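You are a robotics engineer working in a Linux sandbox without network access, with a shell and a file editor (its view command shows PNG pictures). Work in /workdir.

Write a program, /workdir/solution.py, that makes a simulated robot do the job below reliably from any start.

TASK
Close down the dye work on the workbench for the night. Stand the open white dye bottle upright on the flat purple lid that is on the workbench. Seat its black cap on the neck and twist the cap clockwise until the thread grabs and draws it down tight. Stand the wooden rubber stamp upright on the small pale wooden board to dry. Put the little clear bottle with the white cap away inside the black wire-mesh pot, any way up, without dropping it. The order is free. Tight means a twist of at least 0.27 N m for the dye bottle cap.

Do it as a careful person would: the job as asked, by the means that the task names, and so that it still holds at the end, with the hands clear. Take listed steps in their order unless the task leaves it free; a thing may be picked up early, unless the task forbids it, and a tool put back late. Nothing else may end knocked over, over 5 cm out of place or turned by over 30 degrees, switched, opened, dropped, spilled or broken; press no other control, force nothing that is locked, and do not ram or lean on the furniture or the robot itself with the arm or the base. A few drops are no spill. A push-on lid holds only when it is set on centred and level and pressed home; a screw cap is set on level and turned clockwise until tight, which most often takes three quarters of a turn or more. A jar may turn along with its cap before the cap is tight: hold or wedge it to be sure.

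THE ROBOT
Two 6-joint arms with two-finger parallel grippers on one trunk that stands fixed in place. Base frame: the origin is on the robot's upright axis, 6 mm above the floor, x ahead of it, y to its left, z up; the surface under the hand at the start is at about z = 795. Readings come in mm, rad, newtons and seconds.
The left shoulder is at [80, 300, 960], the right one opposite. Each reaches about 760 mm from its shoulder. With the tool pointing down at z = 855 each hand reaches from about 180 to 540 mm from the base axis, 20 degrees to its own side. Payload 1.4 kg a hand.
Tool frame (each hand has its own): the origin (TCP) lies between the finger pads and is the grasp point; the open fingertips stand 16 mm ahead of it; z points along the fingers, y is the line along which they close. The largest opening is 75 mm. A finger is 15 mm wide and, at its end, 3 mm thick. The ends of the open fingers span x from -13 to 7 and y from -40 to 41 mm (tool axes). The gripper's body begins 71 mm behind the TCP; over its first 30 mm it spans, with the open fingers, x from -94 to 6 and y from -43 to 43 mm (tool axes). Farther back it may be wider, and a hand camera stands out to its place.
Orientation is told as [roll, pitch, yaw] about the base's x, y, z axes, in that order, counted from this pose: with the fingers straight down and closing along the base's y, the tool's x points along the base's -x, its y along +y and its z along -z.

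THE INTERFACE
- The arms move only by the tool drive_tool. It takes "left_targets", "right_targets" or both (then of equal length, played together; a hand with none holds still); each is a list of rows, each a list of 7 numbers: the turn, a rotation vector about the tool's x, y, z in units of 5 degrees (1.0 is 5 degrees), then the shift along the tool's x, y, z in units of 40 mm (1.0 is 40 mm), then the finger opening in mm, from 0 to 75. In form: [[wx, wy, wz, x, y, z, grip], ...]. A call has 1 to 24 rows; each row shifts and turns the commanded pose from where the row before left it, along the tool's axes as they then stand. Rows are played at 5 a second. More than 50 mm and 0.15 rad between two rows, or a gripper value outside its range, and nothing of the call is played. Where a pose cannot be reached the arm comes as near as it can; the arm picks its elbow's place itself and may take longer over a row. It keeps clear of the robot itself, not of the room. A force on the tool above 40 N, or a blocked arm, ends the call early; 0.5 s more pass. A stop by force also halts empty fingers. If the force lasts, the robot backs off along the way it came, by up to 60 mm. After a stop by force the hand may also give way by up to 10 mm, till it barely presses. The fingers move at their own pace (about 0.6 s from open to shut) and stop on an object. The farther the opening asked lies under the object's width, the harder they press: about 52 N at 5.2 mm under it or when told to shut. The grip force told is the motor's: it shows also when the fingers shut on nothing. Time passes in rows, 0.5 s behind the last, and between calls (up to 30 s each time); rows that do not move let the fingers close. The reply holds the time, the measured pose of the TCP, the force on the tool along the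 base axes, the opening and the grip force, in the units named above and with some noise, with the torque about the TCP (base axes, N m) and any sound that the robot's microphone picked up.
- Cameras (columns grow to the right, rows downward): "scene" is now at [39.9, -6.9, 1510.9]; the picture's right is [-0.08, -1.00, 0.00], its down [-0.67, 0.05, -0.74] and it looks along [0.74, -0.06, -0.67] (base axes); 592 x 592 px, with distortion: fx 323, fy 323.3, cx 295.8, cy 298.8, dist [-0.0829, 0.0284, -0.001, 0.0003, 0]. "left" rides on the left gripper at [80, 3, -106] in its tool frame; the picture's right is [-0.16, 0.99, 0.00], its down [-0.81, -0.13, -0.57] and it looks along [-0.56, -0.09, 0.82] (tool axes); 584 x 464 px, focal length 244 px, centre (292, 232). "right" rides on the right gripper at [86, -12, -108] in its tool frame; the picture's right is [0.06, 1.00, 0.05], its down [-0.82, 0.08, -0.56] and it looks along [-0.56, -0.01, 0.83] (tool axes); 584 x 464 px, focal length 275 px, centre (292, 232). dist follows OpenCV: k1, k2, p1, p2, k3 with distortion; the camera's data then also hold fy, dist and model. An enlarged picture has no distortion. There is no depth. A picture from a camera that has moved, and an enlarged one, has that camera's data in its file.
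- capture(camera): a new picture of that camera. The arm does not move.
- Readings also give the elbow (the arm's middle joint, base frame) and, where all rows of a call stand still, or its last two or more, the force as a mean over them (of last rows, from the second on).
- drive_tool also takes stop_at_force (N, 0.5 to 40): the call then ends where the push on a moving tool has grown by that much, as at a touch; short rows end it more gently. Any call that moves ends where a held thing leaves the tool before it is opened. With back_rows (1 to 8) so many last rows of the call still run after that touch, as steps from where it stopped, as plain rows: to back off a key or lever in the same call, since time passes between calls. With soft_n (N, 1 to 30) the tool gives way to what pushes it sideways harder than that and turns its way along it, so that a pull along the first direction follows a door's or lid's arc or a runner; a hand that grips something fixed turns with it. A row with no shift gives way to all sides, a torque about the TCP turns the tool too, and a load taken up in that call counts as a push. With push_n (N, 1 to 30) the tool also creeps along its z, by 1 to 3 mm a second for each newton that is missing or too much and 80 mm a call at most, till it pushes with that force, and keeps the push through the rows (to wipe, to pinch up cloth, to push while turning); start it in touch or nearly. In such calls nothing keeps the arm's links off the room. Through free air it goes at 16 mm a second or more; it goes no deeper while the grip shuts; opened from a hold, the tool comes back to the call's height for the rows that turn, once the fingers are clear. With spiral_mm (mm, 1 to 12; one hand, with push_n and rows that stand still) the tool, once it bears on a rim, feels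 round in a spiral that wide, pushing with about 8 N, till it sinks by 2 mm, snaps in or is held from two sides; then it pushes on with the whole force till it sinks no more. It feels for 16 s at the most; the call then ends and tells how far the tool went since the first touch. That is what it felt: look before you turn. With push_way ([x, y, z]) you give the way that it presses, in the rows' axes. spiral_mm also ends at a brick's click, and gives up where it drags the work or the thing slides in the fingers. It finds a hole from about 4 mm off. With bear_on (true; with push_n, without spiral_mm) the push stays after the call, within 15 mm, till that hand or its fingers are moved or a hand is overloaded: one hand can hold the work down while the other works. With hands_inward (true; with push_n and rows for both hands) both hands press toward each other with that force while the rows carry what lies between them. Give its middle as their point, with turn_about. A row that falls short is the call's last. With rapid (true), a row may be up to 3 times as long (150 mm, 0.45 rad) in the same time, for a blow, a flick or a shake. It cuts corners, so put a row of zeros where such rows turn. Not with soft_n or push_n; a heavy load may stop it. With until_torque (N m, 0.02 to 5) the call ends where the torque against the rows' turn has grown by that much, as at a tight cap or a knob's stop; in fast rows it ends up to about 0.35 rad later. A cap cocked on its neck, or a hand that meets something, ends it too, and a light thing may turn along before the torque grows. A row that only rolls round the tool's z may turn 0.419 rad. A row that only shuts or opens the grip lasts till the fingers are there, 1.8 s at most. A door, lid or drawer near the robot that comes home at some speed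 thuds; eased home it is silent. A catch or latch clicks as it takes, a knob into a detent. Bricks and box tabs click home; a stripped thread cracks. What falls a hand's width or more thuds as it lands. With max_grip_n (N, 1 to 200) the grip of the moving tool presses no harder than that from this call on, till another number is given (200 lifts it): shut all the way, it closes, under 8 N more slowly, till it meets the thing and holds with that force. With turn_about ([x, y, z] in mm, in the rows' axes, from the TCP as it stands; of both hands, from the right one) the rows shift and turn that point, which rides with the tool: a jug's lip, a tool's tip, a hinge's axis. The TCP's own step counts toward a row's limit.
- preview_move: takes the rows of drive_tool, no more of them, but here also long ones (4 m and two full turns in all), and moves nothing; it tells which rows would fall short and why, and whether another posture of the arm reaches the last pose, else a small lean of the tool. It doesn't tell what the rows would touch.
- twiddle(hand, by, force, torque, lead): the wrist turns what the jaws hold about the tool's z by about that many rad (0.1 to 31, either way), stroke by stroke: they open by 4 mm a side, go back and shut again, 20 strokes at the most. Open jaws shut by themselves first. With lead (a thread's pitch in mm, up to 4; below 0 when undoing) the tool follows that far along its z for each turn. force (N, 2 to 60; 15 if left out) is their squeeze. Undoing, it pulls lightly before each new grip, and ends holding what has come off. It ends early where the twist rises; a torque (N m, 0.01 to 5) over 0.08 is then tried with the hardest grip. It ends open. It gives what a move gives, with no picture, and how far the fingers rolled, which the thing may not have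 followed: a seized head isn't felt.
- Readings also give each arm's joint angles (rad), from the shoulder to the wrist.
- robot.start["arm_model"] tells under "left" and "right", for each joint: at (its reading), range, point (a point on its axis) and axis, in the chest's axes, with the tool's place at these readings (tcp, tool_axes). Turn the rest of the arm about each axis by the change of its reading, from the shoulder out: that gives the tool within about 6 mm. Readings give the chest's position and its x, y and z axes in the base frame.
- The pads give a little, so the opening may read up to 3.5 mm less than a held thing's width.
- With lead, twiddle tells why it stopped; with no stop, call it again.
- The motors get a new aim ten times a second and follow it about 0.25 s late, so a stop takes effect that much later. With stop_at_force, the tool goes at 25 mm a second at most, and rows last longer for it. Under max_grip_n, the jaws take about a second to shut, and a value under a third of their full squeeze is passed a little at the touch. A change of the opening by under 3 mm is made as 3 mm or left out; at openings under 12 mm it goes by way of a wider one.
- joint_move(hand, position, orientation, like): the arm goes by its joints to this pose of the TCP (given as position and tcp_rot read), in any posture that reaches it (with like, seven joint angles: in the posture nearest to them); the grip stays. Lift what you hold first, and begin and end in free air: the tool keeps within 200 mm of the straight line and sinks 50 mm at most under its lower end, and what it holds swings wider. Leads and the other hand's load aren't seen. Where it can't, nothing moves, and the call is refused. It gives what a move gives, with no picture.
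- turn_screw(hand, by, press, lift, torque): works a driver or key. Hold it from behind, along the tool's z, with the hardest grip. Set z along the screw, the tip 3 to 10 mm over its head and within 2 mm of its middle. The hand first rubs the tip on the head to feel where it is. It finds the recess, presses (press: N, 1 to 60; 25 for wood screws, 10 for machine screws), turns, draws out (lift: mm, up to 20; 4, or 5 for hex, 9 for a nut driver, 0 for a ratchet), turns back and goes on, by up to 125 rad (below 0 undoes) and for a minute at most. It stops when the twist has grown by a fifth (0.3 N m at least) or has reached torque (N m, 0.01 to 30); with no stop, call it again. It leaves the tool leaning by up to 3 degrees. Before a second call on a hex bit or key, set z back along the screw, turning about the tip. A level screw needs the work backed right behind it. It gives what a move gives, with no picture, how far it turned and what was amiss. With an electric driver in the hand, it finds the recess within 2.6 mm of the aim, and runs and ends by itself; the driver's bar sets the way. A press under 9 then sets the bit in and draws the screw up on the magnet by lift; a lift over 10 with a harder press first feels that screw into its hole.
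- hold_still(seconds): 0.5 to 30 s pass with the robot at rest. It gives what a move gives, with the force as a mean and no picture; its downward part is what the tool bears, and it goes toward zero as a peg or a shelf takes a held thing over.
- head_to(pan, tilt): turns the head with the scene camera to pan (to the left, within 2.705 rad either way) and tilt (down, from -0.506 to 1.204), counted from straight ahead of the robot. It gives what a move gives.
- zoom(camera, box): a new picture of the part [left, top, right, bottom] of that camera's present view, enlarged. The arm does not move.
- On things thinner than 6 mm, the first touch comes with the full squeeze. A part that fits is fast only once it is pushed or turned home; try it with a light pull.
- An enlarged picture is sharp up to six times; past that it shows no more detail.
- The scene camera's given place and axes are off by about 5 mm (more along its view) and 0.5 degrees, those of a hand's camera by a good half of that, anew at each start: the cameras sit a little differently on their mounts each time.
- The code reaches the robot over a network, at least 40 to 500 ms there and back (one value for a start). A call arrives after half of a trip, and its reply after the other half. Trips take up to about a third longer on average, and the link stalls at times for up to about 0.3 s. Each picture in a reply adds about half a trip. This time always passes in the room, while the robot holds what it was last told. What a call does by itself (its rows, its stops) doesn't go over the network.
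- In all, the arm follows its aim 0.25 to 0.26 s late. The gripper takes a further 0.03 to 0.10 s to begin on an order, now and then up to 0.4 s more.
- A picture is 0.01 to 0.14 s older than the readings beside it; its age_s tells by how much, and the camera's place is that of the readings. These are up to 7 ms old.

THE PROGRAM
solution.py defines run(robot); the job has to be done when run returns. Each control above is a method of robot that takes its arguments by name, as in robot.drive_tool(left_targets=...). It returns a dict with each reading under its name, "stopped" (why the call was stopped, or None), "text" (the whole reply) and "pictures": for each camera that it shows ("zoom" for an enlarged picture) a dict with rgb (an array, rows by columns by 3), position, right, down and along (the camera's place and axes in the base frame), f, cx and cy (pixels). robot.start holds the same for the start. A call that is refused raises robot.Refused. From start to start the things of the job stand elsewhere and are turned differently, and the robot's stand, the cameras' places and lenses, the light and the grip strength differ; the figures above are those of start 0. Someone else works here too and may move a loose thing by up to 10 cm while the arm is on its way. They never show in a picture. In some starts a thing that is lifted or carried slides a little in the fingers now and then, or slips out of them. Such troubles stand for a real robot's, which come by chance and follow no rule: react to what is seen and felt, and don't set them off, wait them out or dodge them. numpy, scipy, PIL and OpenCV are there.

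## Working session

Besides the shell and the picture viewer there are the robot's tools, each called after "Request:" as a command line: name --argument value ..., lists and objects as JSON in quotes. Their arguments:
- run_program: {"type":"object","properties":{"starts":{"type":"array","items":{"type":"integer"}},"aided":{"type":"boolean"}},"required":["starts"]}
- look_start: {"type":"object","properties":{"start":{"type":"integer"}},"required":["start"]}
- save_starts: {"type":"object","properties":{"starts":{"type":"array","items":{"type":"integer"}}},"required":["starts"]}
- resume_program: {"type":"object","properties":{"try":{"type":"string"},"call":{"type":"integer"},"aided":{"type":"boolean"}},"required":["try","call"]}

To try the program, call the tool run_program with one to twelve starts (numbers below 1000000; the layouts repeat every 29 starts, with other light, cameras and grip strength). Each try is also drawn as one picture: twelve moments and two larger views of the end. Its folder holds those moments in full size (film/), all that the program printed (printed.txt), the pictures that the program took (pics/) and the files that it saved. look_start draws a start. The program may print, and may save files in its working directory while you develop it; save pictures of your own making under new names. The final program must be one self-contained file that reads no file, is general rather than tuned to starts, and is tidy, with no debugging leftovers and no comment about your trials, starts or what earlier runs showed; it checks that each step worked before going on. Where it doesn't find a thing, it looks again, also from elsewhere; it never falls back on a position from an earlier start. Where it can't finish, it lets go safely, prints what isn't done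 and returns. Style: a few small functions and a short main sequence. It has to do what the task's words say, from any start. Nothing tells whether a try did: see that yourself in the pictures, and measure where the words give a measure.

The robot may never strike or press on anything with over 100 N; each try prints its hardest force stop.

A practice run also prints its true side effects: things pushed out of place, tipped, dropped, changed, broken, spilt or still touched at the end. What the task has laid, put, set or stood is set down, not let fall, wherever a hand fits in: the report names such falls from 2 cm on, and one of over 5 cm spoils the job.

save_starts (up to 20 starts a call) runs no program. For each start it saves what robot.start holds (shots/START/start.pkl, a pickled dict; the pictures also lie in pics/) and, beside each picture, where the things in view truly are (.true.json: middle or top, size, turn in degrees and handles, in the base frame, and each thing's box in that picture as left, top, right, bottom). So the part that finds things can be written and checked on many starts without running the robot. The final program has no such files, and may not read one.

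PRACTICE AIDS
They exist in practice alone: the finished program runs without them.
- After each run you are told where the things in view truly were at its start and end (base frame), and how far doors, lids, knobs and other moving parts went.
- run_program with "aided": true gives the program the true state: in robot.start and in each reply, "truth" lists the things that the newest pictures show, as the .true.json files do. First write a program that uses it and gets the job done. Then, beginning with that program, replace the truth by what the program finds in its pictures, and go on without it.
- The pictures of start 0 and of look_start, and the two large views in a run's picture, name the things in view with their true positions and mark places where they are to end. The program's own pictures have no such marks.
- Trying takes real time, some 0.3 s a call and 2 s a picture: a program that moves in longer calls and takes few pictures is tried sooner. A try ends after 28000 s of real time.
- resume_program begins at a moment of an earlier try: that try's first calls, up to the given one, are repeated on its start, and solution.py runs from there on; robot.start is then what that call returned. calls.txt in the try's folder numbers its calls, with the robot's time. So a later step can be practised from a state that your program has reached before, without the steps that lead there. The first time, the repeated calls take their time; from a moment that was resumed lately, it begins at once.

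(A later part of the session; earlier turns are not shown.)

```bash
cd /workdir/dev && cat p6_bench.py p7_plan.py job.py
```

```text
from p5_hand import *  #dev


# --------------------------------------------------------------------- bench

# The match above which a thing counts as seen. Things come before those that may stand on them.
SURE = {"lid": 0.58, "board": 0.54, "pot": 0.52, "stamp": 0.42, "dye": 0.42, "clear": 0.33, "cap": 0.62}

# What each thing belongs on, how far above that one's foot, and how far off its middle it may be.
Goal = namedtuple("Goal", "onto height slack words")
GOALS = {"stamp": Goal("board", 9, 16, "standing the stamp on the board"),
         "cap": Goal("dye", 131, 15, "screwing the cap tight on the dye bottle"),
         "dye": Goal("lid", 20, 20, "standing the dye bottle on the lid"),
         "clear": Goal("pot", 4, 40, "putting the clear bottle into the pot")}


class Bench:
    """The workbench and the poses of the things on it, as the head camera sees them."""

    def __init__(self, robot):
        self.robot, self.things, self.level = robot, {}, 795.0
        self.capped = self.tight = False
        self.focal = robot.start["pictures"]["scene"]["f"]
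        robot.head_to(pan=float(robot.start["head pan, tilt"][0]), tilt=0.8)

    def zoom(self, column, row, half):
        box = np.clip([column - half, row - half, column + half, row + half], 0, 592).astype(int).tolist()
        return View(self.robot.zoom(camera="scene", box=box)["pictures"]["zoom"])

    def close_up(self, point):
        seen = self.head.axes @ (point - self.head.eye)
        return self.zoom(*np.clip(296 + self.focal * seen[:2] / seen[2], 60, 532), 60)

    def survey(self):
        """Finds all things anew with the head camera."""
        half = min(0.3 * self.focal, 104)
        tiles = [self.zoom(296 + 1.8 * k * half, 296, half) for k in (0, -1, 1)]
        self.head, view = tiles[0], top_view(tiles, self.level)
        masks, before = colours(view), self.things
        self.things, self.capped = {}, self.tight
        if not before:
            self.find_top(view, masks)
        for name in self.missing():
            self.find(view, masks, name, before.get(name))
        log('survey', self.capped, *[f'{n}{a[:3, 3] - self.level * UP}' for n, a in self.things.items()])  #dev

    def find_top(self, view, masks):
        """Finds the places on the bench within reach, its height and its front edge."""
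        rim = wood_rim(masks["wood"])
        inside = cv2.fillConvexPoly(np.zeros_like(view.open), rim, 1)
        places = view.on_level(2.0 * np.argwhere(inside[::2, ::2])[:, ::-1], self.level)
        self.places = places[np.hypot(places[:, 0] - 60, np.abs(places[:, 1]) - 300) < 830]
        fits = {name: search(view, masks, name, self.places) for name in SURE}
        self.level = np.median([at[2, 3] for name, (match, at) in fits.items() if match > SURE[name]] or self.level)
        self.places[:, 2], corners = self.level, view.on_level(rim, self.level)
        sides = np.cross(np.roll(corners, -1, 0) - corners, UP)
        front = np.argmax(sides @ -view.axes[1])
        self.edge, self.inward = corners[front], unit(sides[front])
        log('level', self.level, self.edge, self.inward * 100)  #dev

    def find(self, view, masks, name, before=None, doubt=1.0):
        """Seeks a thing on the free places. Where it stood before, it may be partly covered by now."""
        places = self.places.copy()
        places[:, 2] = self.ground(name, places)
        match, at = search(view, masks, name, places[self.gap_to_things(places, GOALS.get(name, ())[:1]) > 10])
        log('  find', name, match)  #dev
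        for span, credit in () if before is None else ((20, 0.03), (0, 0.08)):
            steps = np.arange(-span, span + 1, 2)
            again = best_fit(view, name, before[:3, 3] + grid(steps, steps, [0]), [bearing(before[:3, 0])])
            log('  refind', name, again[0], again[1][:3, 3])  #dev
            if again[0] > match - credit:
                (match, at), doubt = again, 0.75
        if match > doubt * SURE[name]:
            middle = KINDS[name].height / 2 * UP
            at[:3, 3] = view.on_level(view.pixels(moved(at, middle)), self.ground(name, at[:3, 3]) + middle[2]) - middle
            self.things[name] = at
        if self.in_place("cap"):
            self.capped = True
            del self.things["cap"]

    def missing(self):
        return [name for name in SURE if name not in self.things and not (name == "cap" and self.capped)]

    def ground(self, name, places):
        """The height at which a thing would stand at each place."""
        goal = GOALS.get(name)
        if not goal or goal.onto not in self.things:
            return self.level
        return np.where(self.gap_beside(goal.onto, places) < 0, self.place(goal.onto)[2] + goal.height, self.level)

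    def place(self, name):
        if name not in self.things:
            raise Setback(f"the {name} is not to be seen")
        return self.things[name][:3, 3]

    def imagined(self, name, place):
        """The bench as it would be with a thing at another place."""
        bench = copy(self)
        bench.things = {**self.things, name: pose(place)}
        return bench

    def displaced(self, motion):
        return {name: motion @ at for name, at in self.things.items()}

    def in_place(self, name):
        onto, _, slack, _ = GOALS[name]
        return {name, onto} <= self.things.keys() and norm((self.place(name) - self.place(onto))[:2]) < slack

    def depth(self, points):
        return (points - self.edge) @ self.inward

    def gap_to_top(self, points):
        return np.maximum(points[..., 2] - self.level, -self.depth(points))

    def gap_beside(self, name, points):
        beyond = np.abs(moved(inv(self.things[name]), points)[..., :2]) - KINDS[name].half_sides
        return norm(np.maximum(beyond, 0), axis=-1) - KINDS[name].radius

    def gap_to_things(self, points, but):
        gap = np.full(points.shape[:-1], np.inf)
        for name in self.things.keys() - but:
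            above = points[..., 2] - self.place(name)[2] - KINDS[name].height
            gap = np.minimum(gap, np.maximum(self.gap_beside(name, points), above))
        return gap
from p6_bench import *  #dev


# ------------------------------------------------------------------ planning

# Where a thing is gripped (height, and how far short of its axis), with what opening and force, and from which leans.
Grip = namedtuple("Grip", "height short openings force leans")
GRIPS = {"dye": Grip(85, 0, (49.5, 59.5), 35, (44, 71)), "clear": Grip(145, 0, (22, 32), 20, (32, 77)),
         "stamp": Grip(62, 0, (24.5, 35), 25, (32, 72)), "cap": Grip(18.5, 4, (28.6, 36), 30, (38, 54))}
HOVER = 90
AWKWARD, HOPELESS = 30, 500


def strain(bench, hand, stances, but=()):
    """For each stance, a cost that soars as the hand nears a thing, the bench or the end of its reach."""
    poses, fingers = poses_of(stances), np.vstack(hand.fingers())
    points = np.vstack([fingers, hand.body()]) @ poses[:, :3, :3].transpose(0, 2, 1) + poses[:, None, :3, 3]
    gaps = [bench.gap_to_things(points, but).min(1) - 25, 2 * (hand.joint_room(stances) - 12),
            bench.gap_to_top(points[:, len(fingers):]).min(1) - (30 if hand.load else 12)]
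    return np.exp(np.minimum(np.array(gaps) / -6, 30)).sum(0)


def plan_route(bench, hand, goal, but):
    """The corners of a short route that keeps clear of the things, and a load low over the bench."""
    def drawn_in(end, radius):
        out = (end[:3] - hand.base) * [1, 1, 0]
        return end - stance(unit(out) * max(norm(out) - radius, 0))

    def rated(route):
        way = hand.path([start, *route], 0.7)
        costs = strain(bench, hand, way, but) + 0.2
        for at in hand.load.values():
            feet = (poses_of(way) @ at)[:, :3, 3]
            costs += (feet[:, 2] - bench.level) / 50 + np.clip(35 - bench.depth(feet), 0, 60) / 10
        return costs.sum(), route

    start, routes = hand.now, [[goal]]
    for lift, radius in grid([0, 40, 80, 130, 180], [800, 600, 500, 400, 300]):
        tops = [raised(end, max(start[2], goal[2]) + lift - end[2]) for end in (start, goal)]
        inner = [drawn_in(top, radius) for top in tops]
        routes += [[*inner, goal], [tops[0], *inner, goal], [*inner, tops[1], goal]]
    cost, route = min(map(rated, routes), key=lambda each: each[0])
    chance = np.random.default_rng(0)
    for _ in range(300 if cost > 12 else 0):
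        corners = np.array(route if len(route) > 1 else np.linspace(start, goal, 5)[1:])
        corners[chance.integers(len(corners) - 1)] += chance.normal(0, [70, 70, 50, 0.3, 0]) * chance.random()
        cost, route = min((cost, route), rated(corners), key=lambda each: each[0])
    log('travel', hand.side, cost, *[r[:3].round() for r in route])  #dev
    return route


def travel(bench, hand, goal, but=(), within=np.inf):
    """Goes to a stance; with a load slowly and in short legs, as the arm sags more the farther it reaches."""
    way = hand.path([hand.now, *plan_route(bench, hand, goal, but)], 0.5 if hand.load else 0.9)
    *legs, last = np.array_split(way, len(way) // 6 + 1 if hand.load else 1)
    for leg in legs:
        hand.go(*leg)
    hand.go(*last, within=within)


def stances_round(bench, hand, place, name, but):
    """The stances from which a thing at that place may be gripped, by lean and yaw, and their costs."""
    grip = GRIPS[name]
    leans, turns = rad(np.arange(*grip.leans, 3)), rad(np.arange(-60, 61, 6))
    lean, turn = grid(leans, turns).T
    yaw = bearing(place - hand.base) + turn
    stances = np.column_stack([place + grip.height * UP - grip.short * heading(yaw), yaw, lean])
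    passed = [raised(stances, 25), *(backed(stances, by) for by in np.linspace(0, HOVER, 4))]
    costs = np.max([strain(bench, hand, part, but) for part in passed], 0) + turn ** 2 + 2 * (lean - leans.mean()) ** 2
    return stances.reshape(len(leans), -1, 5), costs.reshape(len(leans), -1)


Plan = namedtuple("Plan", "cost hand grasp release")


def plan_transfer(bench, hand, name, place, onto):
    """The best stances for that hand to take the thing and to stand it at the place."""
    grasps, grasp_costs = stances_round(bench, hand, bench.place(name), name, [name])
    releases, release_costs = stances_round(bench, hand, place, name, [name, onto] if onto == "pot" else [name])
    if onto == "pot":
        above = raised(releases.reshape(-1, 5), KINDS[onto].height + 20)
        release_costs += strain(bench, hand, above).reshape(release_costs.shape)
    costs = grasp_costs[:, :, None] + release_costs[:, None]
    if onto == "board":
        wanted = bearing(bench.things[onto][:3, 1]) - bearing(bench.things[name][:3, 0])
        costs += 1.5 * np.sin(releases[:, None, :, 3] - grasps[:, :, None, 3] - wanted) ** 2
    lean, first, second = np.unravel_index(costs.argmin(), costs.shape)
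    return Plan(costs.min(), hand, grasps[lean, first], releases[lean, second])


def best_transfer(bench, hands, name, place, onto=None):
    return min((plan_transfer(bench, hand, name, place, onto) for hand in hands), key=lambda plan: plan.cost)


HOLD_HEIGHT, STROKE = 38, rad(66)


def hold_stance(hand, place):
    return stance(place + HOLD_HEIGHT * UP, bearing(place - hand.base), rad(90))


def stroke_stances(holder, place, lean, height=150):
    """The stances through which the cap on a bottle at that place is turned in one stroke."""
    yaws = bearing(place - holder.base) + rad(42) + np.linspace(STROKE, 0, 7)
    return np.array([stance(place + height * UP - GRIPS["cap"].short * heading(yaw), yaw, lean) for yaw in yaws])


def plan_capping(bench, left, right, place):
    """The cost of capping the dye bottle at that place, and the best stance to take the cap."""
    bench = bench.imagined("dye", place)
    strokes = np.array([stroke_stances(left, place, lean) for lean in rad(np.arange(*GRIPS["cap"].leans, 3))])
    grasps, costs = (strokes[:, :1], 0) if bench.capped else stances_round(bench, right, bench.place("cap"), "cap", ["cap"])
    costs = costs + np.array([[strain(bench, right, raised(stroke, 35), ["dye"]).max()] for stroke in strokes])
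    hold = hold_stance(left, place)
    costs += strain(bench, left, [hold, backed(hold, 60)], ["dye"]).sum()
    costs += np.exp((62 - bench.gap_to_things(place, ["dye"])) / 6) + np.exp((52 - bench.depth(place)) / 8)
    return costs.min(), grasps.reshape(-1, 5)[costs.argmin()]


def work_spot(bench, left, right):
    """A place by the front edge where one hand can hold the dye bottle low and the other turn the cap, and its cost."""
    def cost(place):
        return plan_capping(bench, left, right, place)[0] + norm(place - present) / 500

    present = bench.place("dye")
    places = bench.edge + grid([42, 56], np.arange(-1500, 1500, 20)) @ [bench.inward, np.cross(UP, bench.inward)]
    best = min(places[np.argsort(np.abs(norm(places - left.base, axis=1) - 690))[:30]], key=cost)
    log('spots', cost(best), best, cost(present), bench.depth(present))  #dev
    if bench.depth(present) < 80 and cost(present) < min(3 * cost(best) + 20, HOPELESS):
        best = present
    return best, cost(best)


def relay_spot(bench, hands, name):
    """A free place that both hands reach with ease."""
    places = bench.places[::7]
    reach = np.max([norm(places - hand.base, axis=1) for hand in hands], 0)
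    gaps = [bench.gap_to_things(places, [name]) - 50, bench.depth(places) - 50,
            *((bench.gap_beside(tall, places) - 80) / 2 for tall in bench.things.keys() & {"dye", "pot", "clear"} - {name})]
    return places[np.argmin(reach / 25 + np.exp(np.array(gaps) / -8).sum(0))]


# ----------------------------------------------------------------------- job

def free_hand(bench, hand):
    """After a setback: sets the load down where it came from, lets go and draws back."""
    if any(holds(hand, name) for name in hand.load):
        with suppress(Setback):
            lift_off(hand, 25)
        with suppress(Setback):
            grasp, hand.shift = hand.taken
            travel(bench, hand, raised(grasp, 35), within=5)
    with suppress(Setback):
        if hand.load and hand.told("opening") > 10:
            lower(hand, raised(hand.now, -200))
    with suppress(Setback):
        if norm(hand.now - hand.rest) > 60:
            let_go(bench, hand)


def park(bench, hand):
    if norm(hand.now - hand.rest) > 60:
        with suppress(Setback):
            travel(bench, hand, hand.rest)
        hand.go_home()


def undone(bench):
    return [name for name in GOALS if not (bench.tight if name == "cap" else bench.in_place(name))]


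def next_up(bench, tries):
    """The thing to see to now. The dye bottle goes onto the lid once it is closed; what keeps failing waits."""
    ready = [name for name in undone(bench) if tries[name] < 8 and (name != "dye" or bench.tight)]
    return min(ready, key=lambda name: tries[name] // 3, default=None)


def attempt(bench, hands, name, oriented):
    """Takes the next step for a thing and parks the hands. Returns whether it went well."""
    try:
        for hand in () if oriented else hands:
            overview(bench, hand)
            park(bench, hand)
        if name == "cap":
            close_dye(bench, hands)
        else:
            bring(bench, hands, name)
    except Setback as setback:
        log('SETBACK', setback); [bench.robot.capture(camera=c) for c in ('left', 'right', 'scene')]  #dev
        print(f"Setback: {setback}")
        for hand in sorted(hands, key=lambda each: len(each.load)):
            free_hand(bench, hand)
            park(bench, hand)
        return False
    for hand in hands:
        park(bench, hand)
    return True


def run(robot):
    robot = Spy(robot)  #dev
    bench, hands = Bench(robot), [Hand(robot, side) for side in ("left", "right")]
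    for hand in hands:
        hand.move(raised(hand.now, 90), hand.rest)
    tries, oriented = Counter(), False
    bench.survey()
    while name := next_up(bench, tries):
        tries[name] += 1
        checkpoint(f'{name}{tries[name]}', bench, *hands)  #dev
        oriented = attempt(bench, hands, name, oriented)
        bench.survey()
    for name in undone(bench):
        print(f"Not done: {GOALS[name].words}")
```

```bash
cd /workdir/dev && cat p8_steps.py
```

```text
from p7_plan import *  #dev


# ------------------------------------------------------------------- looking

MOUTH = KINDS["dye"].height * UP


def calibrate(bench, hand):
    """Finds how the hand truly lies from all the things in its camera's view. Returns whether they were seen."""
    hand.shift = np.zeros(3)
    view = hand.view()
    points, across = (part[::5] for part in view.outlines(bench.things))
    turns = rad(grid(np.arange(-10, 10, 0.5), np.arange(-8, 8, 0.5), np.arange(-7.5, 8, 1.5))) @ view.axes
    turned = (points - view.eye) @ Rotation.from_rotvec(-turns).as_matrix() + view.eye
    strength = view.edge_strength(view.pixels(turned), across)
    seen = about(view.eye, turns[np.sum(strength / (strength + 0.03), 1).argmax()])
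    for reaches in ((8, 8, 6, 6, 4, 4, 3, 3), (3, 2, 2, 1.5, 1.5, 1.2, 1.2)):
        seen = view.fit(bench.displaced(seen), hand.at[:3, 3], np.repeat([0.05, 8], 3), reaches) @ seen
    match = view.match(bench.displaced(seen), STILL)[0]
    if match > 0.4:
        hand.correct(seen)
    log('cal', hand.side, match, np.degrees(turn_of(hand.twist)), hand.shift)  #dev
    return match > 0.4


def overview(bench, hand):
    """Looks over the bench with a hand's camera, to calibrate the hand and to find any thing the head missed."""
    if not bench.things:
        raise Setback("none of the things is to be seen")
    middle = np.mean([at[:3, 3] for at in bench.things.values()], 0) - hand.base
    middle = max(norm(middle[:2]), 700) * heading(bearing(middle))
    swing = np.clip(bearing(middle), *sorted([hand.rest[3], -2 * hand.rest[3]]))
    for distance, reach, height in ((370, 450, 240), (320, 400, 290)):
        place = min(norm(middle) - distance, reach) * heading(swing)
        above = (bench.level + height - hand.base[2]) * UP
        with suppress(Setback):
            travel(bench, hand, stance(hand.base + place + above, bearing(middle - place), rad(35)))
        if calibrate(bench, hand):
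            for name in bench.missing():
                view = hand.view()
                bench.find(view, colours(view), name, doubt=1.22)
            if not bench.missing():
                return


def spot(view, name, expected, spans):
    """The match and the pose of a thing near the expected pose, sought so many mm along each of the view's axes."""
    rough = view.reduced(max(view.focal / norm(skin(name, expected).mean(0) - view.eye) / 1.3, 1))
    wide, high, deep = np.broadcast_to(spans, 3)
    shifts = grid(np.arange(-wide, wide + 1, 1.5), np.arange(-high, high + 1, 1.5), np.linspace(-deep, deep, 7))
    scores, fits = rough.match({name: expected}, shifts @ view.axes) - norm(shifts, axis=1) / 500, []
    for _ in range(6):
        shift = shifts[scores.argmax()]
        scores[norm(shifts - shift, axis=1) < 7] = -1
        at = pose(shift @ view.axes) @ expected
        for each, reaches in ((rough, REACHES[-4:]), (view, REACHES)):
            at = each.fit({name: at}, skin(name, at).mean(0), np.repeat([0.03, 4], 3), reaches) @ at
        fits.append((view.match({name: at}, STILL)[0], at))
    return max(fits, key=lambda fit: fit[0] - norm((skin(name, fit[1]) - skin(name, expected)).mean(0)) / 500)


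def sight(bench, hand, name, spans=27):
    """Checks that a thing is near its place, and takes the hand's bearings from it."""
    expected, middle = bench.things[name], UP * KINDS[name].height * 0.8
    view = hand.view(moved(expected, middle) if name in ("cap", "clear") else None)
    for held, at in hand.load.items():
        view.hide(skin(held, hand.at @ at))
    match, at = spot(view, name, expected, spans)
    miss = moved(at, middle) - moved(expected, middle)
    log('sight', name, match, miss, 'shift', hand.shift - miss); keep(view, name, at, expected)  #dev
    if match < min(SURE[name], 0.5) or norm(miss) > 1.35 * np.max(spans):
        raise Setback(f"the {name} is no longer where it was")
    hand.correct(pose(miss))


def displacement(view, name, expected):
    """How far beside its expected pose the head camera sees a thing's foot; None where that is hidden."""
    points = outline(name, expected, view.eye)[0]
    shown = view.sample(view.open, view.pixels(points)[None])[0]
    match, at = spot(view, name, expected, (24, 21, 12))
    log('displ', name, shown[points[:, 2] < expected[2, 3] + 40].mean(), match / min(3 * shown.mean() + 1e-9, 1), view.on_level(view.pixels(at[:3, 3]), expected[2, 3]) - expected[:3, 3]); keep(view, name, at, expected)  #dev
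    if shown[points[:, 2] < expected[2, 3] + 40].mean() < 0.65:
        return None
    if match < min(0.9 * SURE[name], 0.45) * min(3 * shown.mean(), 1):
        raise Setback(f"the {name} is not where it should be")
    return view.on_level(view.pixels(at[:3, 3]), expected[2, 3]) - expected[:3, 3]


def aim_at(bench, hand, name, onto):
    """Takes the hand's bearings from how its load hangs over the goal. Returns whether that could be seen."""
    if onto == "board":
        with suppress(Setback):
            sight(bench, hand, onto, (33, 9, 6))
            return True
    at, held = hand.at @ hand.load[name], None
    view = bench.close_up(at[:3, 3])
    *arm, load = hand.bulk()
    for part in arm:
        view.hide(part)
    with suppress(Setback):
        held = displacement(view, name, at)
    view.hide(load)
    goal = displacement(view, onto, bench.things[onto]) if onto else None
    hand.shift = hand.shift + (0 if held is None else held) - (0 if goal is None else goal)
    return held is not None


def line_up(bench, hand, name, onto, hover):
    """Centres the held thing over its goal, and looks again after each large correction."""
    for _ in range(3):
        shift = hand.shift
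        if not aim_at(bench, hand, name, onto) or norm((hand.shift - shift)[:2]) < 7:
            return
        hand.go(hover, pace=0.5, within=4)


def cap_offset(bench, hand):
    """How far the held cap's rim is from the dye bottle's mouth. The hand takes its bearings from the bottle."""
    cap = hand.at @ hand.load["cap"]
    view = hand.view(close_to=cap[:3, 3] - 10 * UP)
    cap_match, cap = spot(view, "cap", cap, (15, 15, 0))
    keep(view, 'cap', cap, cap)  #dev
    view.hide(skin("cap", cap))
    neck_match, neck = spot(view, "neck", bench.things["dye"], 18)
    keep(view, 'neck', neck, bench.things["dye"]); T = _SPY[0].truth  #dev
    log('OFFSET', cap_match, neck_match, cap[:3, 3] - moved(neck, MOUTH), 'true', 'cap' in T and np.subtract(T['cap']['centre'], T['dye']['centre']) - 78.5 * UP, 'yaw', np.degrees(hand.now[3]), 'corr', moved(neck, MOUTH) - moved(bench.things["dye"], MOUTH))  #dev
    if min(cap_match, neck_match) < 0.36:
        raise Setback("the cap or the dye bottle is not where it should be")
    hand.correct(pose(moved(neck, MOUTH) - bench.place("dye") - MOUTH))
    return cap[:3, 3] - moved(neck, MOUTH)


# ------------------------------------------------------------- moving things

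def holds(hand, name):
    least, most = GRIPS[name].openings
    return least < hand.told("opening") < most


def check_hold(hand, name):
    if not holds(hand, name):
        raise Setback(f"the {name} is not between the fingers")


def shut_on(hand, name, force):
    hand.jaws(0, force)
    check_hold(hand, name)


def take_hold(bench, hand, name, grasp):
    """Closes in on a thing by sight and grips it."""
    hand.grip = min(GRIPS[name].openings[1] + 28, OPEN)
    travel(bench, hand, backed(grasp, HOVER), within=10)
    sight(bench, hand, name)
    for distance in (45, 12) if name == "cap" else (45,):
        hand.go(backed(grasp, distance), pace=0.5, within=4)
        sight(bench, hand, name, 12)
    hand.go(*(backed(grasp, by) for by in (12, 8, 4, 0)), pace=0.4, within=2.5)
    if hand.bears():
        hand.relax()
    shut_on(hand, name, GRIPS[name].force)
    hand.load, hand.taken = {name: inv(hand.at) @ bench.things.pop(name)}, (grasp, hand.shift)


def pick(bench, hand, name, grasp):
    take_hold(bench, hand, name, grasp)
    hand.go(raised(grasp, 15), pace=0.3)
    hand.go(raised(grasp, 30), pace=0.3, within=6)


def lower(hand, goal, step=4):
    """Goes down over the goal in small steps till what the hand holds rests on something."""
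    for _ in range(80):
        height = hand.now[2]
        hand.go(raised(goal, height - min(step, 16 + hand.lead[2]) - goal[2]))
        pressing = hand.lead[2] < -12 or hand.bears()
        if height < goal[2] - 30 or pressing and height - hand.now[2] < 0.3 * step:
            break


def lift_off(hand, by):
    if hand.lead[2] < -8:
        hand.relax()
    hand.go(raised(hand.now, by), pace=0.3, within=4)


def set_down(hand, name, release, above):
    """Lowers the held thing to its goal; where it meets a rim on the way, tries again a little to each side."""
    for aside in (np.zeros(3), *-16 * heading(release[3] + np.arange(6) * np.pi / 3)):
        hand.go(raised(release + stance(aside), above), pace=0.5, within=4)
        lower(hand, release + stance(aside))
        log('lowered', hand.now[2] - release[2])  #dev
        check_hold(hand, name)
        if abs(hand.now[2] - release[2]) < 22:
            return
        lift_off(hand, 15)
    raise Setback(f"the {name} does not come to rest at the right height")


def let_go(bench, hand):
    """Opens the fingers and draws them back."""
    hand.relax()
    hand.jaws(min(hand.told("opening") + 32, OPEN))
    bench.things.update({name: hand.at @ at for name, at in hand.load.items()})
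    hand.load = {}
    way = [backed(hand.now, by) for by in range(0, HOVER + 1, 10)]
    room = hand.joint_room(way)
    hand.go(way[np.flatnonzero(room >= min(room[0], 8))[-1]], pace=0.4)


def shift_at(bench, hand, name, release):
    """How far the hand lies from its reading over a thing, which it goes to look at."""
    travel(bench, hand, backed(stance(release[:3], release[3], min(release[4], rad(50))), HOVER), within=10)
    sight(bench, hand, name)
    return hand.shift


def carry_out(bench, plan, name, onto=None):
    """Picks a thing up and sets it down as planned."""
    log('PLAN', name, onto, plan.cost, plan.hand.side, plan.grasp[:3], np.degrees(plan.grasp[3:]), plan.release[:3], np.degrees(plan.release[3:]))  #dev
    cost, hand, grasp, release = plan
    if cost > HOPELESS:
        raise Setback(f"no hand can move the {name} safely")
    shift, above = (shift_at(bench, hand, onto, release), 125) if onto == "pot" else (None, 35)
    pick(bench, hand, name, grasp)
    travel(bench, hand, raised(release, above), within=5)
    check_hold(hand, name)
    hand.shift = hand.shift if shift is None else shift
    line_up(bench, hand, name, onto, raised(release, above))
    set_down(hand, name, release, above - 5)
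    let_go(bench, hand)


def bring(bench, hands, name):
    """Stands a thing on or in its goal; if neither arm reaches both, at a place between the arms for now."""
    onto, height = GOALS[name][:2]
    plan = best_transfer(bench, hands, name, bench.place(onto) + height * UP, onto)
    relay = relay_spot(bench, hands, name)
    if plan.cost < AWKWARD or norm(relay - bench.place(name)) < 40:
        carry_out(bench, plan, name, onto)
    else:
        carry_out(bench, best_transfer(bench, hands, name, relay), name)


# ------------------------------------------------------------------- capping

def hold_bottle(bench, hand):
    hold = hold_stance(hand, bench.place("dye"))
    hand.grip = OPEN
    travel(bench, hand, backed(hold, HOVER) + stance(70 * UP, 0, rad(-28)), within=10)
    sight(bench, hand, "dye")
    travel(bench, hand, backed(hold, 60), but=["dye"], within=4)
    sight(bench, hand, "dye", 15)
    hand.go(backed(hold, 50), within=3)
    hand.go(hold, pace=0.4, within=3)
    shut_on(hand, "dye", 200)


def rub(hand, radius):
    """Leads the hand round in a level spiral. Friction holds it back, so it follows by a few mm only."""
    shares = np.arange(1, 24) / 24
    spiral = radius * (1 + shares[:, None]) / 2 * heading(6 * np.pi * shares)
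    hand.play([pose(aside) @ hand.aim for aside in spiral] + [hand.aim])


def turn_cap(hand, angle, rows, **options):
    """Turns the held cap clockwise. Returns why the arm stopped short, if it did."""
    centre = hand.read[:3, 3] + GRIPS["cap"].short * heading(hand.now[3])
    return hand.play([about(centre, turn * UP) @ hand.aim for turn in np.linspace(0, -angle, rows + 1)[1:]], **options)


def sink_cap(bench, hand, vigour):
    """Centres the cap by sight, lowers it and rubs it on the rim. Returns whether it has sunk onto the thread."""
    for look in range(6):
        offset = cap_offset(bench, hand)
        if norm(offset[:2]) < 8 and -15 < offset[2] < -6:
            bench.things["cap"], hand.load = pose(bench.place("dye") + MOUTH + offset), {}
            return True
        centred = hand.now - stance(offset)
        if norm(offset[:2]) < 5 and abs(offset[2]) < 12 and 0 < look < 5:
            lower(hand, centred, step=2.5)
            if hand.now[2] > centred[2] - 6:
                rub(hand, vigour)
        else:
            lift_off(hand, max(6 - offset[2], 0))
            hand.go(raised(centred, 6), within=2)
    return False


def seat_cap(bench, hand):
    """Sets the cap on the neck. After a miss it is turned back before it is lifted, as the thread may have caught."""
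    for vigour in (12, 14, 16):
        with suppress(Setback):
            if sink_cap(bench, hand, vigour):
                return
        check_hold(hand, "cap")
        above = raised(hand.now, 20)
        turn_cap(hand, rad(-12), 10, until_torque=0.2)
        lift_off(hand, 20)
        hand.go(above, within=4)
        sight(bench, hand, "dye")
    raise Setback("the cap does not go onto the neck")


def tighten(bench, hand, holder):
    """Turns the cap stroke by stroke till both arms feel well over the twist that is asked for."""
    start = hand.now
    for _ in range(10):
        if turn_cap(hand, STROKE, 16, until_torque=0.5):
            turn_cap(hand, rad(9), 8)
            log('TORQUE', hand.told("torque").tolist(), hand.reply[f"{holder.side}_torque"], holder.told("torque").tolist())  #dev
            if hand.told("torque")[2] > 0.5 and hand.reply[f"{holder.side}_torque"][2] < -0.2:
                return
        hand.relax()
        hand.jaws(60)
        hand.go(start, within=2.5)
        sight(bench, hand, "cap", 12)
        hand.go(start, within=2)
        shut_on(hand, "cap", 42)
        hand.play([pose(-8 * UP) @ hand.aim])
    raise Setback("the cap does not get tight")


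def make_room(bench, hands):
    """Moves the cap or the dye bottle if that is needed for both hands to get at them. Returns whether it was."""
    place, cost = work_spot(bench, *hands)
    if cost > 2 * AWKWARD and not bench.capped:
        aside = relay_spot(bench.imagined("dye", place), hands, "cap")
        plan = best_transfer(bench, hands, "cap", aside)
        if plan.cost + work_spot(bench.imagined("cap", aside), *hands)[1] < cost / 2:
            carry_out(bench, plan, "cap")
            return True
    if cost > HOPELESS:
        raise Setback("the hands can't get at the cap and the dye bottle safely")
    if norm(place - bench.place("dye")) > 0:
        carry_out(bench, best_transfer(bench, hands, "dye", place), "dye")
        return True
    return False


def close_dye(bench, hands):
    """Screws the cap on with the right hand while the left one holds the bottle, once there is room for that."""
    if make_room(bench, hands):
        return
    left, right = hands
    _, grasp = plan_capping(bench, left, right, bench.place("dye"))
    log('PLAN cap', _, grasp[:3], np.degrees(grasp[3:]))  #dev
    if bench.capped:
        hold_bottle(bench, left)
        bench.things["cap"] = pose(bench.place("dye") + GOALS["cap"].height * UP)
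        take_hold(bench, right, "cap", grasp)
    else:
        pick(bench, right, "cap", grasp)
        over = stroke_stances(left, bench.place("dye"), grasp[4], 177)[0]
        travel(bench, right, raised(over, 10), within=6)
        sight(bench, right, "dye", (54, 27, 33))
        right.go(over, within=4)
        hold_bottle(bench, left)
    checkpoint('over', bench, *hands)  #dev
    seat_cap(bench, right)
    tighten(bench, right, left)
    bench.tight = True
    let_go(bench, right)
    let_go(bench, left)
```

```bash
cd /workdir && cat dev/lg; cat dev/kept.py; cat dev/t41.py; cat dev/sim.py; for r in 033 034 035 037; do grep -h "^.*lowered" runs/${r}_*/log.txt | awk '{print $NF}' | tr '\n' ' '; echo; done
```

```text
#!/bin/sh
grep -E "$2" /workdir/runs/$1/log.txt | sed 's/  */ /g; s/\[ /[/g; s/\.0\([],]\)/\1/g; s/,//g' | cut -c1-${3:-220}
import sys
from dbg import *
def load(run):
    out=[]
    with open(f'/workdir/runs/{run}/kept.pkl','rb') as f:
        while True:
            try: k=pickle.load(f)
            except EOFError: return out
            v=View(dict(k['cam'],rgb=cv2.imdecode(k['png'],1))); v.open=np.unpackbits(k['open'],axis=1)[:,:v.open.shape[1]].astype(np.float32); k['view']=v; out.append(k)
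def show(k,crop=1.6):
    v=k['view']; u=View(dict(k['cam'],rgb=np.where(v.open[...,None]>0,v.rgb,v.rgb*[.8,.8,.8]+[40,0,0]).astype(np.uint8)))
    size=np.ptp(v.pixels(v.outlines({k['name']:k['at']})[0]),axis=0).max()
    im=np.ascontiguousarray(draw(u,{k['name']:k['at']},k=max(1,380/size/crop),crop=crop,flip=v.axes[1][2]>0)); im=cv2.resize(im,(380,380),interpolation=cv2.INTER_AREA)
    cv2.putText(im,f"{k['n']} {k['name']}",(4,16),0,.55,(255,255,0),1,cv2.LINE_AA); return im
if __name__=='__main__':
    K=load(sys.argv[1]); sel=sys.argv[2:]
    ims=[show(k) for k in K if not sel or str(k['n']) in sel or k['name'] in sel]
    mont(ims,'/tmp/m.png',min(len(ims),4),380 if len(ims)<=8 else 300)
def whole(k,w=584):
    v=k['view']; im=np.where(v.open[...,None]>0,v.rgb,v.rgb*[.8,.8,.8]+[40,0,0]).astype(np.uint8).copy()
    for at,c in ((k['expected'],(0,255,0)),(k['at'],(255,0,0))):
        for p in v.pixels(v.outlines({k['name']:at})[0]): cv2.circle(im,tuple(int(x) for x in p),1,c,-1)
    if v.axes[1][2]>0: im=np.ascontiguousarray(im[::-1,::-1])
    im=cv2.resize(im,(w,w*464//584),interpolation=cv2.INTER_AREA)
    cv2.putText(im,f"{k['n']} {k['name']}",(4,16),0,.55,(255,255,0),1,cv2.LINE_AA); return im
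def sheet(ims,n):
    ims=ims+[ims[0]*0]*(-len(ims)%n)
    cv2.imwrite('/tmp/m.png',np.vstack([np.hstack(ims[i:i+n]) for i in range(0,len(ims),n)])[...,::-1])
from kept import *
from p8_steps import *
import glob,sys
from multiprocessing import Pool
cv2.setNumThreads(1)
def one(p):
    run=p.split('/')[-2]; out=[]; n=0
    with open(p,'rb') as f:
        while True:
            try: k=pickle.load(f)
            except EOFError: break
            v=View(dict(k['cam'],rgb=cv2.imdecode(k['png'],1))); v.open=np.unpackbits(k['open'],axis=1)[:,:v.open.shape[1]].astype(np.float32)
            name=k['name']; head=v.eye[2]>1300
            c=lambda a:skin(name,a).mean(0)
            old=norm(c(k['at'])-c(k['expected']))
            sp=(24,21,12) if head else (33,9,6) if name=='board' else 18 if name=='neck' else 12 if old==0 else 27
            m,at=spot(v,name,k['expected'],sp); n+=1
            m0=v.match({name:k['at']},STILL)[0]
            if norm(c(at)-c(k['at']))>4 and max(m,m0)>.28: out.append(f"{run} {k['n']} {'head' if head else ''} {name} {m0:.2f} {(c(k['at'])-c(k['expected'])).round()} -> {m:.2f} {(c(at)-c(k['expected'])).round()}")
    return n,out
with Pool(2) as P:
    R=P.map(one,sorted(glob.glob('/workdir/runs/03[35]*/kept.pkl')))
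print(sum(n for n,_ in R)); [print(l) for _,o in R for l in o]
# kinematic dry run of the planner over layouts
import sys,builtins,time
from dbg import *
src=''.join(l for f in sorted(glob.glob('p[0-9]_*.py')) for l in open(f) if '#dev' not in l)
exec(src)
np.set_printoptions(precision=0,suppress=True,linewidth=200)
class Rb:
    def __init__(s,n): s.start=pickle.load(open(f'/workdir/shots/{n}/start.pkl','rb'))
    def head_to(s,**k): pass
REC={}; V=os.environ.get('V')
def rec(k,v): REC[k]=min(REC.get(k,999),v)
def go(self,*corners,pace=1,within=0):
    way=self.path([self.now,*corners],0.5); P=poses_of(way); f=np.vstack(self.fingers())
    pts=np.vstack([f,self.body()])@P[:,:3,:3].transpose(0,2,1)+P[:,None,:3,3]
    if V and (B.gap_to_things(pts,BUT).min()<20 or self.joint_room(way).min()<10): print('  ',self.side,list(self.load),way[-1,:3],np.degrees(way[-1,3:]),{n:int(B.gap_to_things(pts,B.things.keys()-{n}).min()) for n in B.things if B.gap_to_things(pts,B.things.keys()-{n}).min()<20},int(self.joint_room(way).min()))
    rec('gap',B.gap_to_things(pts,BUT).min()); rec('room',self.joint_room(way).min())
    if self.load:
        n,a=next(iter(self.load.items())); foot=(P@a)[:,:3,3]; rec('depth',B.depth(foot).min()); rec('-h',B.level-foot[:,2].max()); REC['len']=REC.get('len',0)+norm(way[-1,:3]-self.now[:3])
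    self.read=self.aim=P[-1]
Hand.go=go; Hand.relax=lambda s:None
Hand.told=lambda s,w:np.array(s.grip if w=='opening' else s.reply[s.side+'_'+w])
def jaws(s,o,f=0): s.grip=o
Hand.jaws=jaws
def shut_on(hand,name,force): hand.grip=GRIPS[name].openings[1]-4
check_hold=sight=lambda *a:None; aim_at=lambda *a:False; lower=lambda hand,goal,step=4:hand.go(goal)
def seat_cap(bench,hand): hand.go(raised(hand.now,-27)); bench.things['cap']=hand.at@hand.load.pop('cap')
def tighten(bench,hand,holder): hand.go(hand.now-stance([0,0,0],STROKE))
def setup(n):
    global B
    r=Rb(n); B=Bench(r); B.__dict__.update(pickle.load(open('cache.pkl','rb'))[n%29])
    H=[Hand(r,s) for s in ('left','right')]
    for h in H: h.read=h.aim=poses_of(h.rest)[0]
    return H
def dry(n,order,shake=None):
    global BUT
    H=setup(n); out=[]
    if shake: shake(B)
    for name in order:
        for _ in range(3):
            if B.tight if name=='cap' else B.in_place(name): break
            REC.clear(); BUT={name,GOALS[name].onto}|({'cap'} if name=='dye' else set())
            close_dye(B,H) if name=='cap' else bring(B,H,name)
            for h in H:
                if norm(h.now-h.rest)>60: travel(B,h,h.rest)
            if B.tight: B.capped=True; B.things.pop('cap',0)
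            out.append(f"{name[:2]} g{REC['gap']:.0f} r{REC['room']:.0f} d{REC['depth']:.0f} h{-REC['-h']:.0f}")
    return out
if __name__=='__main__':
    order=sys.argv[1].split(',')
    have={int(os.path.basename(d))%29:int(os.path.basename(d)) for d in glob.glob('/workdir/shots/*')}
    for n in (map(int,sys.argv[2:]) if sys.argv[2:] else sorted(pickle.load(open('cache.pkl','rb')))):
        try: print(n,' | '.join(dry(have[n],order)),flush=True)
        except (Setback,KeyError) as e: print(n,'ERR',e)
6.68 1.42 2.5 1.69 4.47 0.65 -1.58 2.8 1.73 -2.18 3.72 -0.16 0.57 1.24 -0.86 -1.6 1.76 1.43 5.58 -1.19 7.97 -1.26 -2.69 1.45 -4.75 3.43 -0.22 2.74 3.56 -4.23 -1.93 0.26 4.44 2.67 -1.25 -2.19 3.48 0.13 
14.63 -12.84 -1.15 3.49 -0.47 1.57 -9.46 0.34 2.05 3.1 2.56 6.26 0.12 2.87 -1.35 -0.82 4.31 -2.79 -0.34 3.31 4.53 4.23 0.51 -0.63 1.57 2.05 4.82 1.08 1.38 3.16 -6.33 
-0.17 -1.56 0.74 0.93 -1.32 2.31 0.5 3.13 -6.29 0.55 -0.25 0.67 -2.94 -0.92 0.38 1.62 1.05 1.75 9.39 0.28 0.99 0.35 0.26 1.05 1.94 -0.5 0.84 1.34 2.03 22.87 -4.53 1.48 1.54 97.09 3.69 
0.43 -1.52 0.86 2.12 -0.16 0.88 -0.57 2.53 4.85 -1.15 0.03 2.28 1.65 1.78 2.55 -2.0 0.89 -2.61 0.51 2.92 -4.33 22.27 22.27 22.47 26.17 28.17 22.27 21.87 0.26 -1.21 0.6 1.36 0.7 3.72 -5.41 
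```

```bash
cd /workdir && ls runs | tail -30; cat dev/build.py; cat dev/devlog.py; cat dev/ed.py; cat dev/rep
```

```text
032_start130
033_start146
033_start148
033_start158
033_start159
033_start160
033_start164
033_start167
033_start170
034_start174
034_start176
034_start178
034_start179
034_start196
034_start199
035_start196
035_start203
035_start216
035_start217
035_start225
035_start228
035_start254
035_start257
036_start225
037_start196
037_start212
037_start219
037_start225
037_start227
037_start283
import sys,re,glob,os
os.chdir('/workdir/dev')
final='--final' in sys.argv
files=sorted(glob.glob('p[0-9]_*.py'))+([] if final else ['devlog.py'])+[a for a in sys.argv[1:] if a!='--final']
out=''
for f in files:
    for l in open(f):
        if '#dev' in l and (final or l.startswith('from p')): continue
        out+=l
compile(out,'s','exec')
open('/workdir/solution.py','w').write(out)


# dev logging
_LOG = open("log.txt", "w")
np.set_printoptions(precision=1, suppress=True, linewidth=220)
_SHORT = {'small bottle':'clear','pen pot':'pot','dye bottle':'dye','roller box lid':'lid','dye bottle cap':'cap','rubber stamp':'stamp','test board':'board'}
def log(*a):
    print(*[round(float(x), 2) if isinstance(x, (float, np.floating)) else x for x in a], file=_LOG, flush=True)
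class Spy:
    def __init__(s, robot): s._r = robot; s.start = robot.start; s.Refused = robot.Refused; s.n = 0; s.truth = {}; s.shown = {}; _SPY.append(s)
    def __getattr__(s, name):
        def call(**k):
            r = getattr(s._r, name)(**k); s.n += 1
            for h in ('left', 'right'):
                if h + '_targets' in k or k.get('hand') == h:
                    o = {a: b for a, b in k.items() if not a.endswith('targets')}
                    extra = [l for l in r['text'].split('\n') if not l.startswith(('left_', 'right_', 'time', 'chest', 'head', 'left joints', 'right joints'))]
                    log(f"  #{s.n} t{r['time']} {h[0]} n{len(k.get(h + '_targets', []))}", np.array(r[h + '_position']), np.degrees(r[h + '_tcp_rot']), 'F', np.array(r[h + '_contact_force']), 'T', r[h + '_torque'], 'g', r[h + '_opening'], r[h + '_finger_force'], o or '', extra or '')
            if name in ('capture', 'zoom'):
                news = []
                for t in r.get('truth') or []:
                    n = _SHORT.get(t['name'])
                    if n:
                        s.truth[n] = t; d = f"{n}{[int(x) for x in t['centre']]} y{t.get('yaw')} t{t.get('tilt')}"
                        if s.shown.get(n) != d: s.shown[n] = d; news.append(d)
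                log(f"  #{s.n} {name} {k['camera']}", *news)
            return r
        return call
import pickle, os
_KEPT = []
def keep(view, name, at, expected):
    _KEPT.append(dict(n=_SPY[0].n, name=name, at=at.copy(), expected=expected.copy(), open=np.packbits(view.open > 0, axis=1), png=cv2.imencode('.png', view.rgb)[1],
                      cam=dict(position=view.eye, right=view.axes[0], down=view.axes[1], along=view.axes[2], f=view.focal, cx=view.centre[0] + .5, cy=view.centre[1] + .5)))
    with open('kept.pkl', 'ab') as f: pickle.dump(_KEPT.pop(), f)
_SPY = []
def checkpoint(tag, *objs):
    log('CHECKPOINT', tag, _SPY[0].n)
    pickle.dump((_SPY[0].n, _SPY[0].start, [(type(o).__name__, {k: ((v.eye, v.axes) if k == 'head' else v) for k, v in o.__dict__.items() if k != 'robot'}) for o in objs]), open(f'cp_{tag}.pkl', 'wb'))
def restore(robot, path):
    robot.n, robot.start, objs = pickle.load(open('/workdir/runs/' + path, 'rb')); out = []
    for cls, d in objs:
        o = object.__new__(globals()[cls]); o.__dict__.update(d); o.robot = robot; out.append(o)
        if 'head' in d: o.head = namedtuple('H', 'eye axes')(*d['head'])
    return out
def sub(f,a,b):
    s=open(f).read(); assert a in s,(f,a); open(f,'w').write(s.replace(a,b))
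def between(f,a,b,new):
    s=open(f).read(); i=s.index(a); j=s.index(b,i+1) if b else len(s); open(f,'w').write(s[:i]+new+s[j:])
#!/bin/sh
for r in ../runs/$1_*; do r=$(basename $r); echo "== $r"; ./lg $r "OFFSET|SETBACK|TORQUE|displ|lowered|sight board" 200 | sed -E 's/OFFSET //; s/ true .*//; s/TORQUE \[\S+ \S+ (\S+)\] \[\S+ \S+ (\S+)\] \[\S+ \S+ (\S+)\]/T(\1 \2 \3)/; s/displ //; s/ shift .*//; s/lowered/low/' | tr '\n' ';'; echo; done
```

```bash
cd /workdir/dev && for r in ../runs/034_*; do echo $r; ./lg $(basename $r) "PLAN|lowered" 90 | tr '\n' ';' | cut -c1-700; echo; done
```

```text
../runs/034_start174
PLAN stamp board 0.31 left [576.1 118.4 848.2] [-37.4 59. ] [702.8 32.9 857.2] [-16.6 59. ;lowered 14.63;PLAN stamp board 28.99 left [721.4 18.7 857.2] [-23. 71.] [703. 33. 857.2] [-16.6 71. ];lowered -12.84;PLAN stamp board 19.45 left [738.9 42.3 848.2] [-20.8 71. ] [703.1 33.1 857.2] [-22.5 71. ;PLAN dye None 0.02 right [664.3 -165.2 871.2] [12.6 56. ] [491.4 -244.5 871.2] [7.3 56. ];lowered -1.15;PLAN cap 6.56 [587.8 -185.8 804.7] [-48.2 38. ];PLAN dye lid 0.0 right [493.7 -250.5 871.2] [6.5 56. ] [558.8 -60. 891.2] [25.7 56. ];lowered 3.49;PLAN clear None 0.07 left [737.2 252.9 931.2] [-4. 59.] [545.3 73.2 931.2] [-25.1 59. ];lowered -0.47;PLAN clear pot 0.15 right [549.2 75.9 931.2] [19

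../runs/034_start176
PLAN stamp board 0.82 left [594.7 210.6 860.4] [20.5 53. ] [647.8 90.2 869.4] [-49.6 53. ];lowered 0.34;PLAN dye None 0.13 right [594.4 -225.9 883.4] [-10.1 56. ] [534.2 -114.5 883.4] [21.4 56. ;lowered 2.05;PLAN cap 3.22 [655.9 -178.8 816.9] [29.6 44. ];PLAN dye lid 0.0 right [536.1 -109.6 883.4] [21.8 56. ] [672.2 -58.4 903.4] [21.5 56. ];lowered 3.1;PLAN clear None 0.0 left [671.8 328.9 943.4] [2.7 53. ] [545.4 -0.5 943.4] [-31.8 53. ];lowered 2.56;PLAN clear pot 0.0 right [547.6 4.3 943.4] [32. 53.] [531.6 -366.1 947.4] [-8. 53.];lowered 6.26;

../runs/034_start178
PLAN stamp board 0.04 left [564.7 340.4 870.1] [-1.4 53. ] [716.3 213. 879.1] [-7.6 53. ];lowered 0.12;PLAN dye None 0.09 right [736.5 -172.8 893.1] [4.6 56. ] [558.7 -77.2 893.1] [24.1 56. ];lowered 2.87;PLAN cap 6.59 [674.4 -125.8 826.6] [40. 47.];PLAN dye lid 0.02 left [559.4 -79.7 893.1] [-37.3 59. ] [682. 43.6 913.1] [-22.4 59. ];lowered -1.35;PLAN clear None 0.02 left [692.5 441.2 953.1] [12.6 56. ] [552.8 0.7 953.1] [-31.3 56. ];lowered -0.82;PLAN clear pot 0.0 right [552. -6.2 953.1] [30.8 53. ] [594. -291.2 957.1] [0.9 53. ];lowered 4.31;

../runs/034_start179
PLAN stamp board 0.81 left [558.6 180.5 849.8] [16.5 50. ] [635.7 54.9 858.8] [-53.1 50. ];lowered -2.79;PLAN dye None 0.08 right [694.7 -220.6 872.8] [-4.9 56. ] [540.5 -94.5 872.8] [23.2 56. ];lowered -0.34;PLAN cap 2.25 [584.4 -221.3 806.3] [20.6 41. ];PLAN dye lid 0.01 right [543.9 -95.2 872.8] [22.9 56. ] [667.1 -100.1 892.8] [18.2 56. ];lowered 3.31;PLAN clear None 0.03 left [619.7 265.4 932.8] [-3.5 53. ] [544.9 -25.2 932.8] [-33.8 53. ];lowered 4.53;PLAN clear pot 0.01 right [544.7 -20.6 932.8] [30. 53.] [650.8 -364.9 936.8] [-6.3 53. ];lowered 4.23;

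../runs/034_start196
PLAN stamp board 0.68 right [382.9 -357.1 865.8] [-28.1 47. ] [481.1 -399.6 874.8] [16.7 4;lowered 0.51;PLAN dye None 0.74 right [243.1 -669. 888.8] [-63.6 47. ] [560.6 -199.9 888.8] [-0.7 47. ];lowered -0.63;PLAN cap 2.9 [166.3 -563.6 822.3] [-19.4 53. ];PLAN cap 1.8 [161.9 -558.9 822.3] [-26. 50.];PLAN clear pot 0.22 right [546.4 -296.7 948.8] [-11.6 53. ] [73.2 -781.9 952.8] [-88.4 53.;lowered 1.57;PLAN cap 3.3 [173. -559.5 822.3] [-90.8 53. ];PLAN cap 1.38 [169.3 -561.8 822.3] [-24.8 50. ];PLAN cap 1.23 [172.9 -558.9 822.3] [-23.9 50. ];PLAN cap 1.15 [170. -561.7 822.3] [-24.7 50. ];PLAN cap 1.14 [174. -563.1 822.3] [-24. 50.];

../runs/034_start199
PLAN stamp None 1.16 left [632.2 213.6 853.1] [-44.6 50. ] [532.7 -18.4 853.1] [-70. 50.];lowered 2.05;PLAN stamp board 2.64 right [538.8 -16.1 853.1] [42.7 59. ] [627.5 45.8 862.1] [61.4 59. ];PLAN stamp board 1.5 right [541.9 -13.6 853.1] [42.7 56. ] [652.9 29.6 862.1] [41.1 56. ];lowered 4.82;PLAN dye None 0.02 right [548.8 -360.9 876.1] [-7.1 56. ] [506.6 -228.2 876.1] [9.1 56. ];lowered 1.08;PLAN cap 23.15 [610.1 -286.9 809.6] [49.7 44. ];PLAN dye lid 0.01 right [516.1 -231.4 876.1] [8.5 56. ] [560.3 -128.7 896.1] [18.9 56. ];lowered 1.38;PLAN clear pot 0.4 right [634.8 115.8 936.1] [35.9 68. ] [566.6 -499.9 940.1] [-21.5 68. ];lowered 3.16;PLAN stamp board 0.09 left [636.3 46.2 862.1] 
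```

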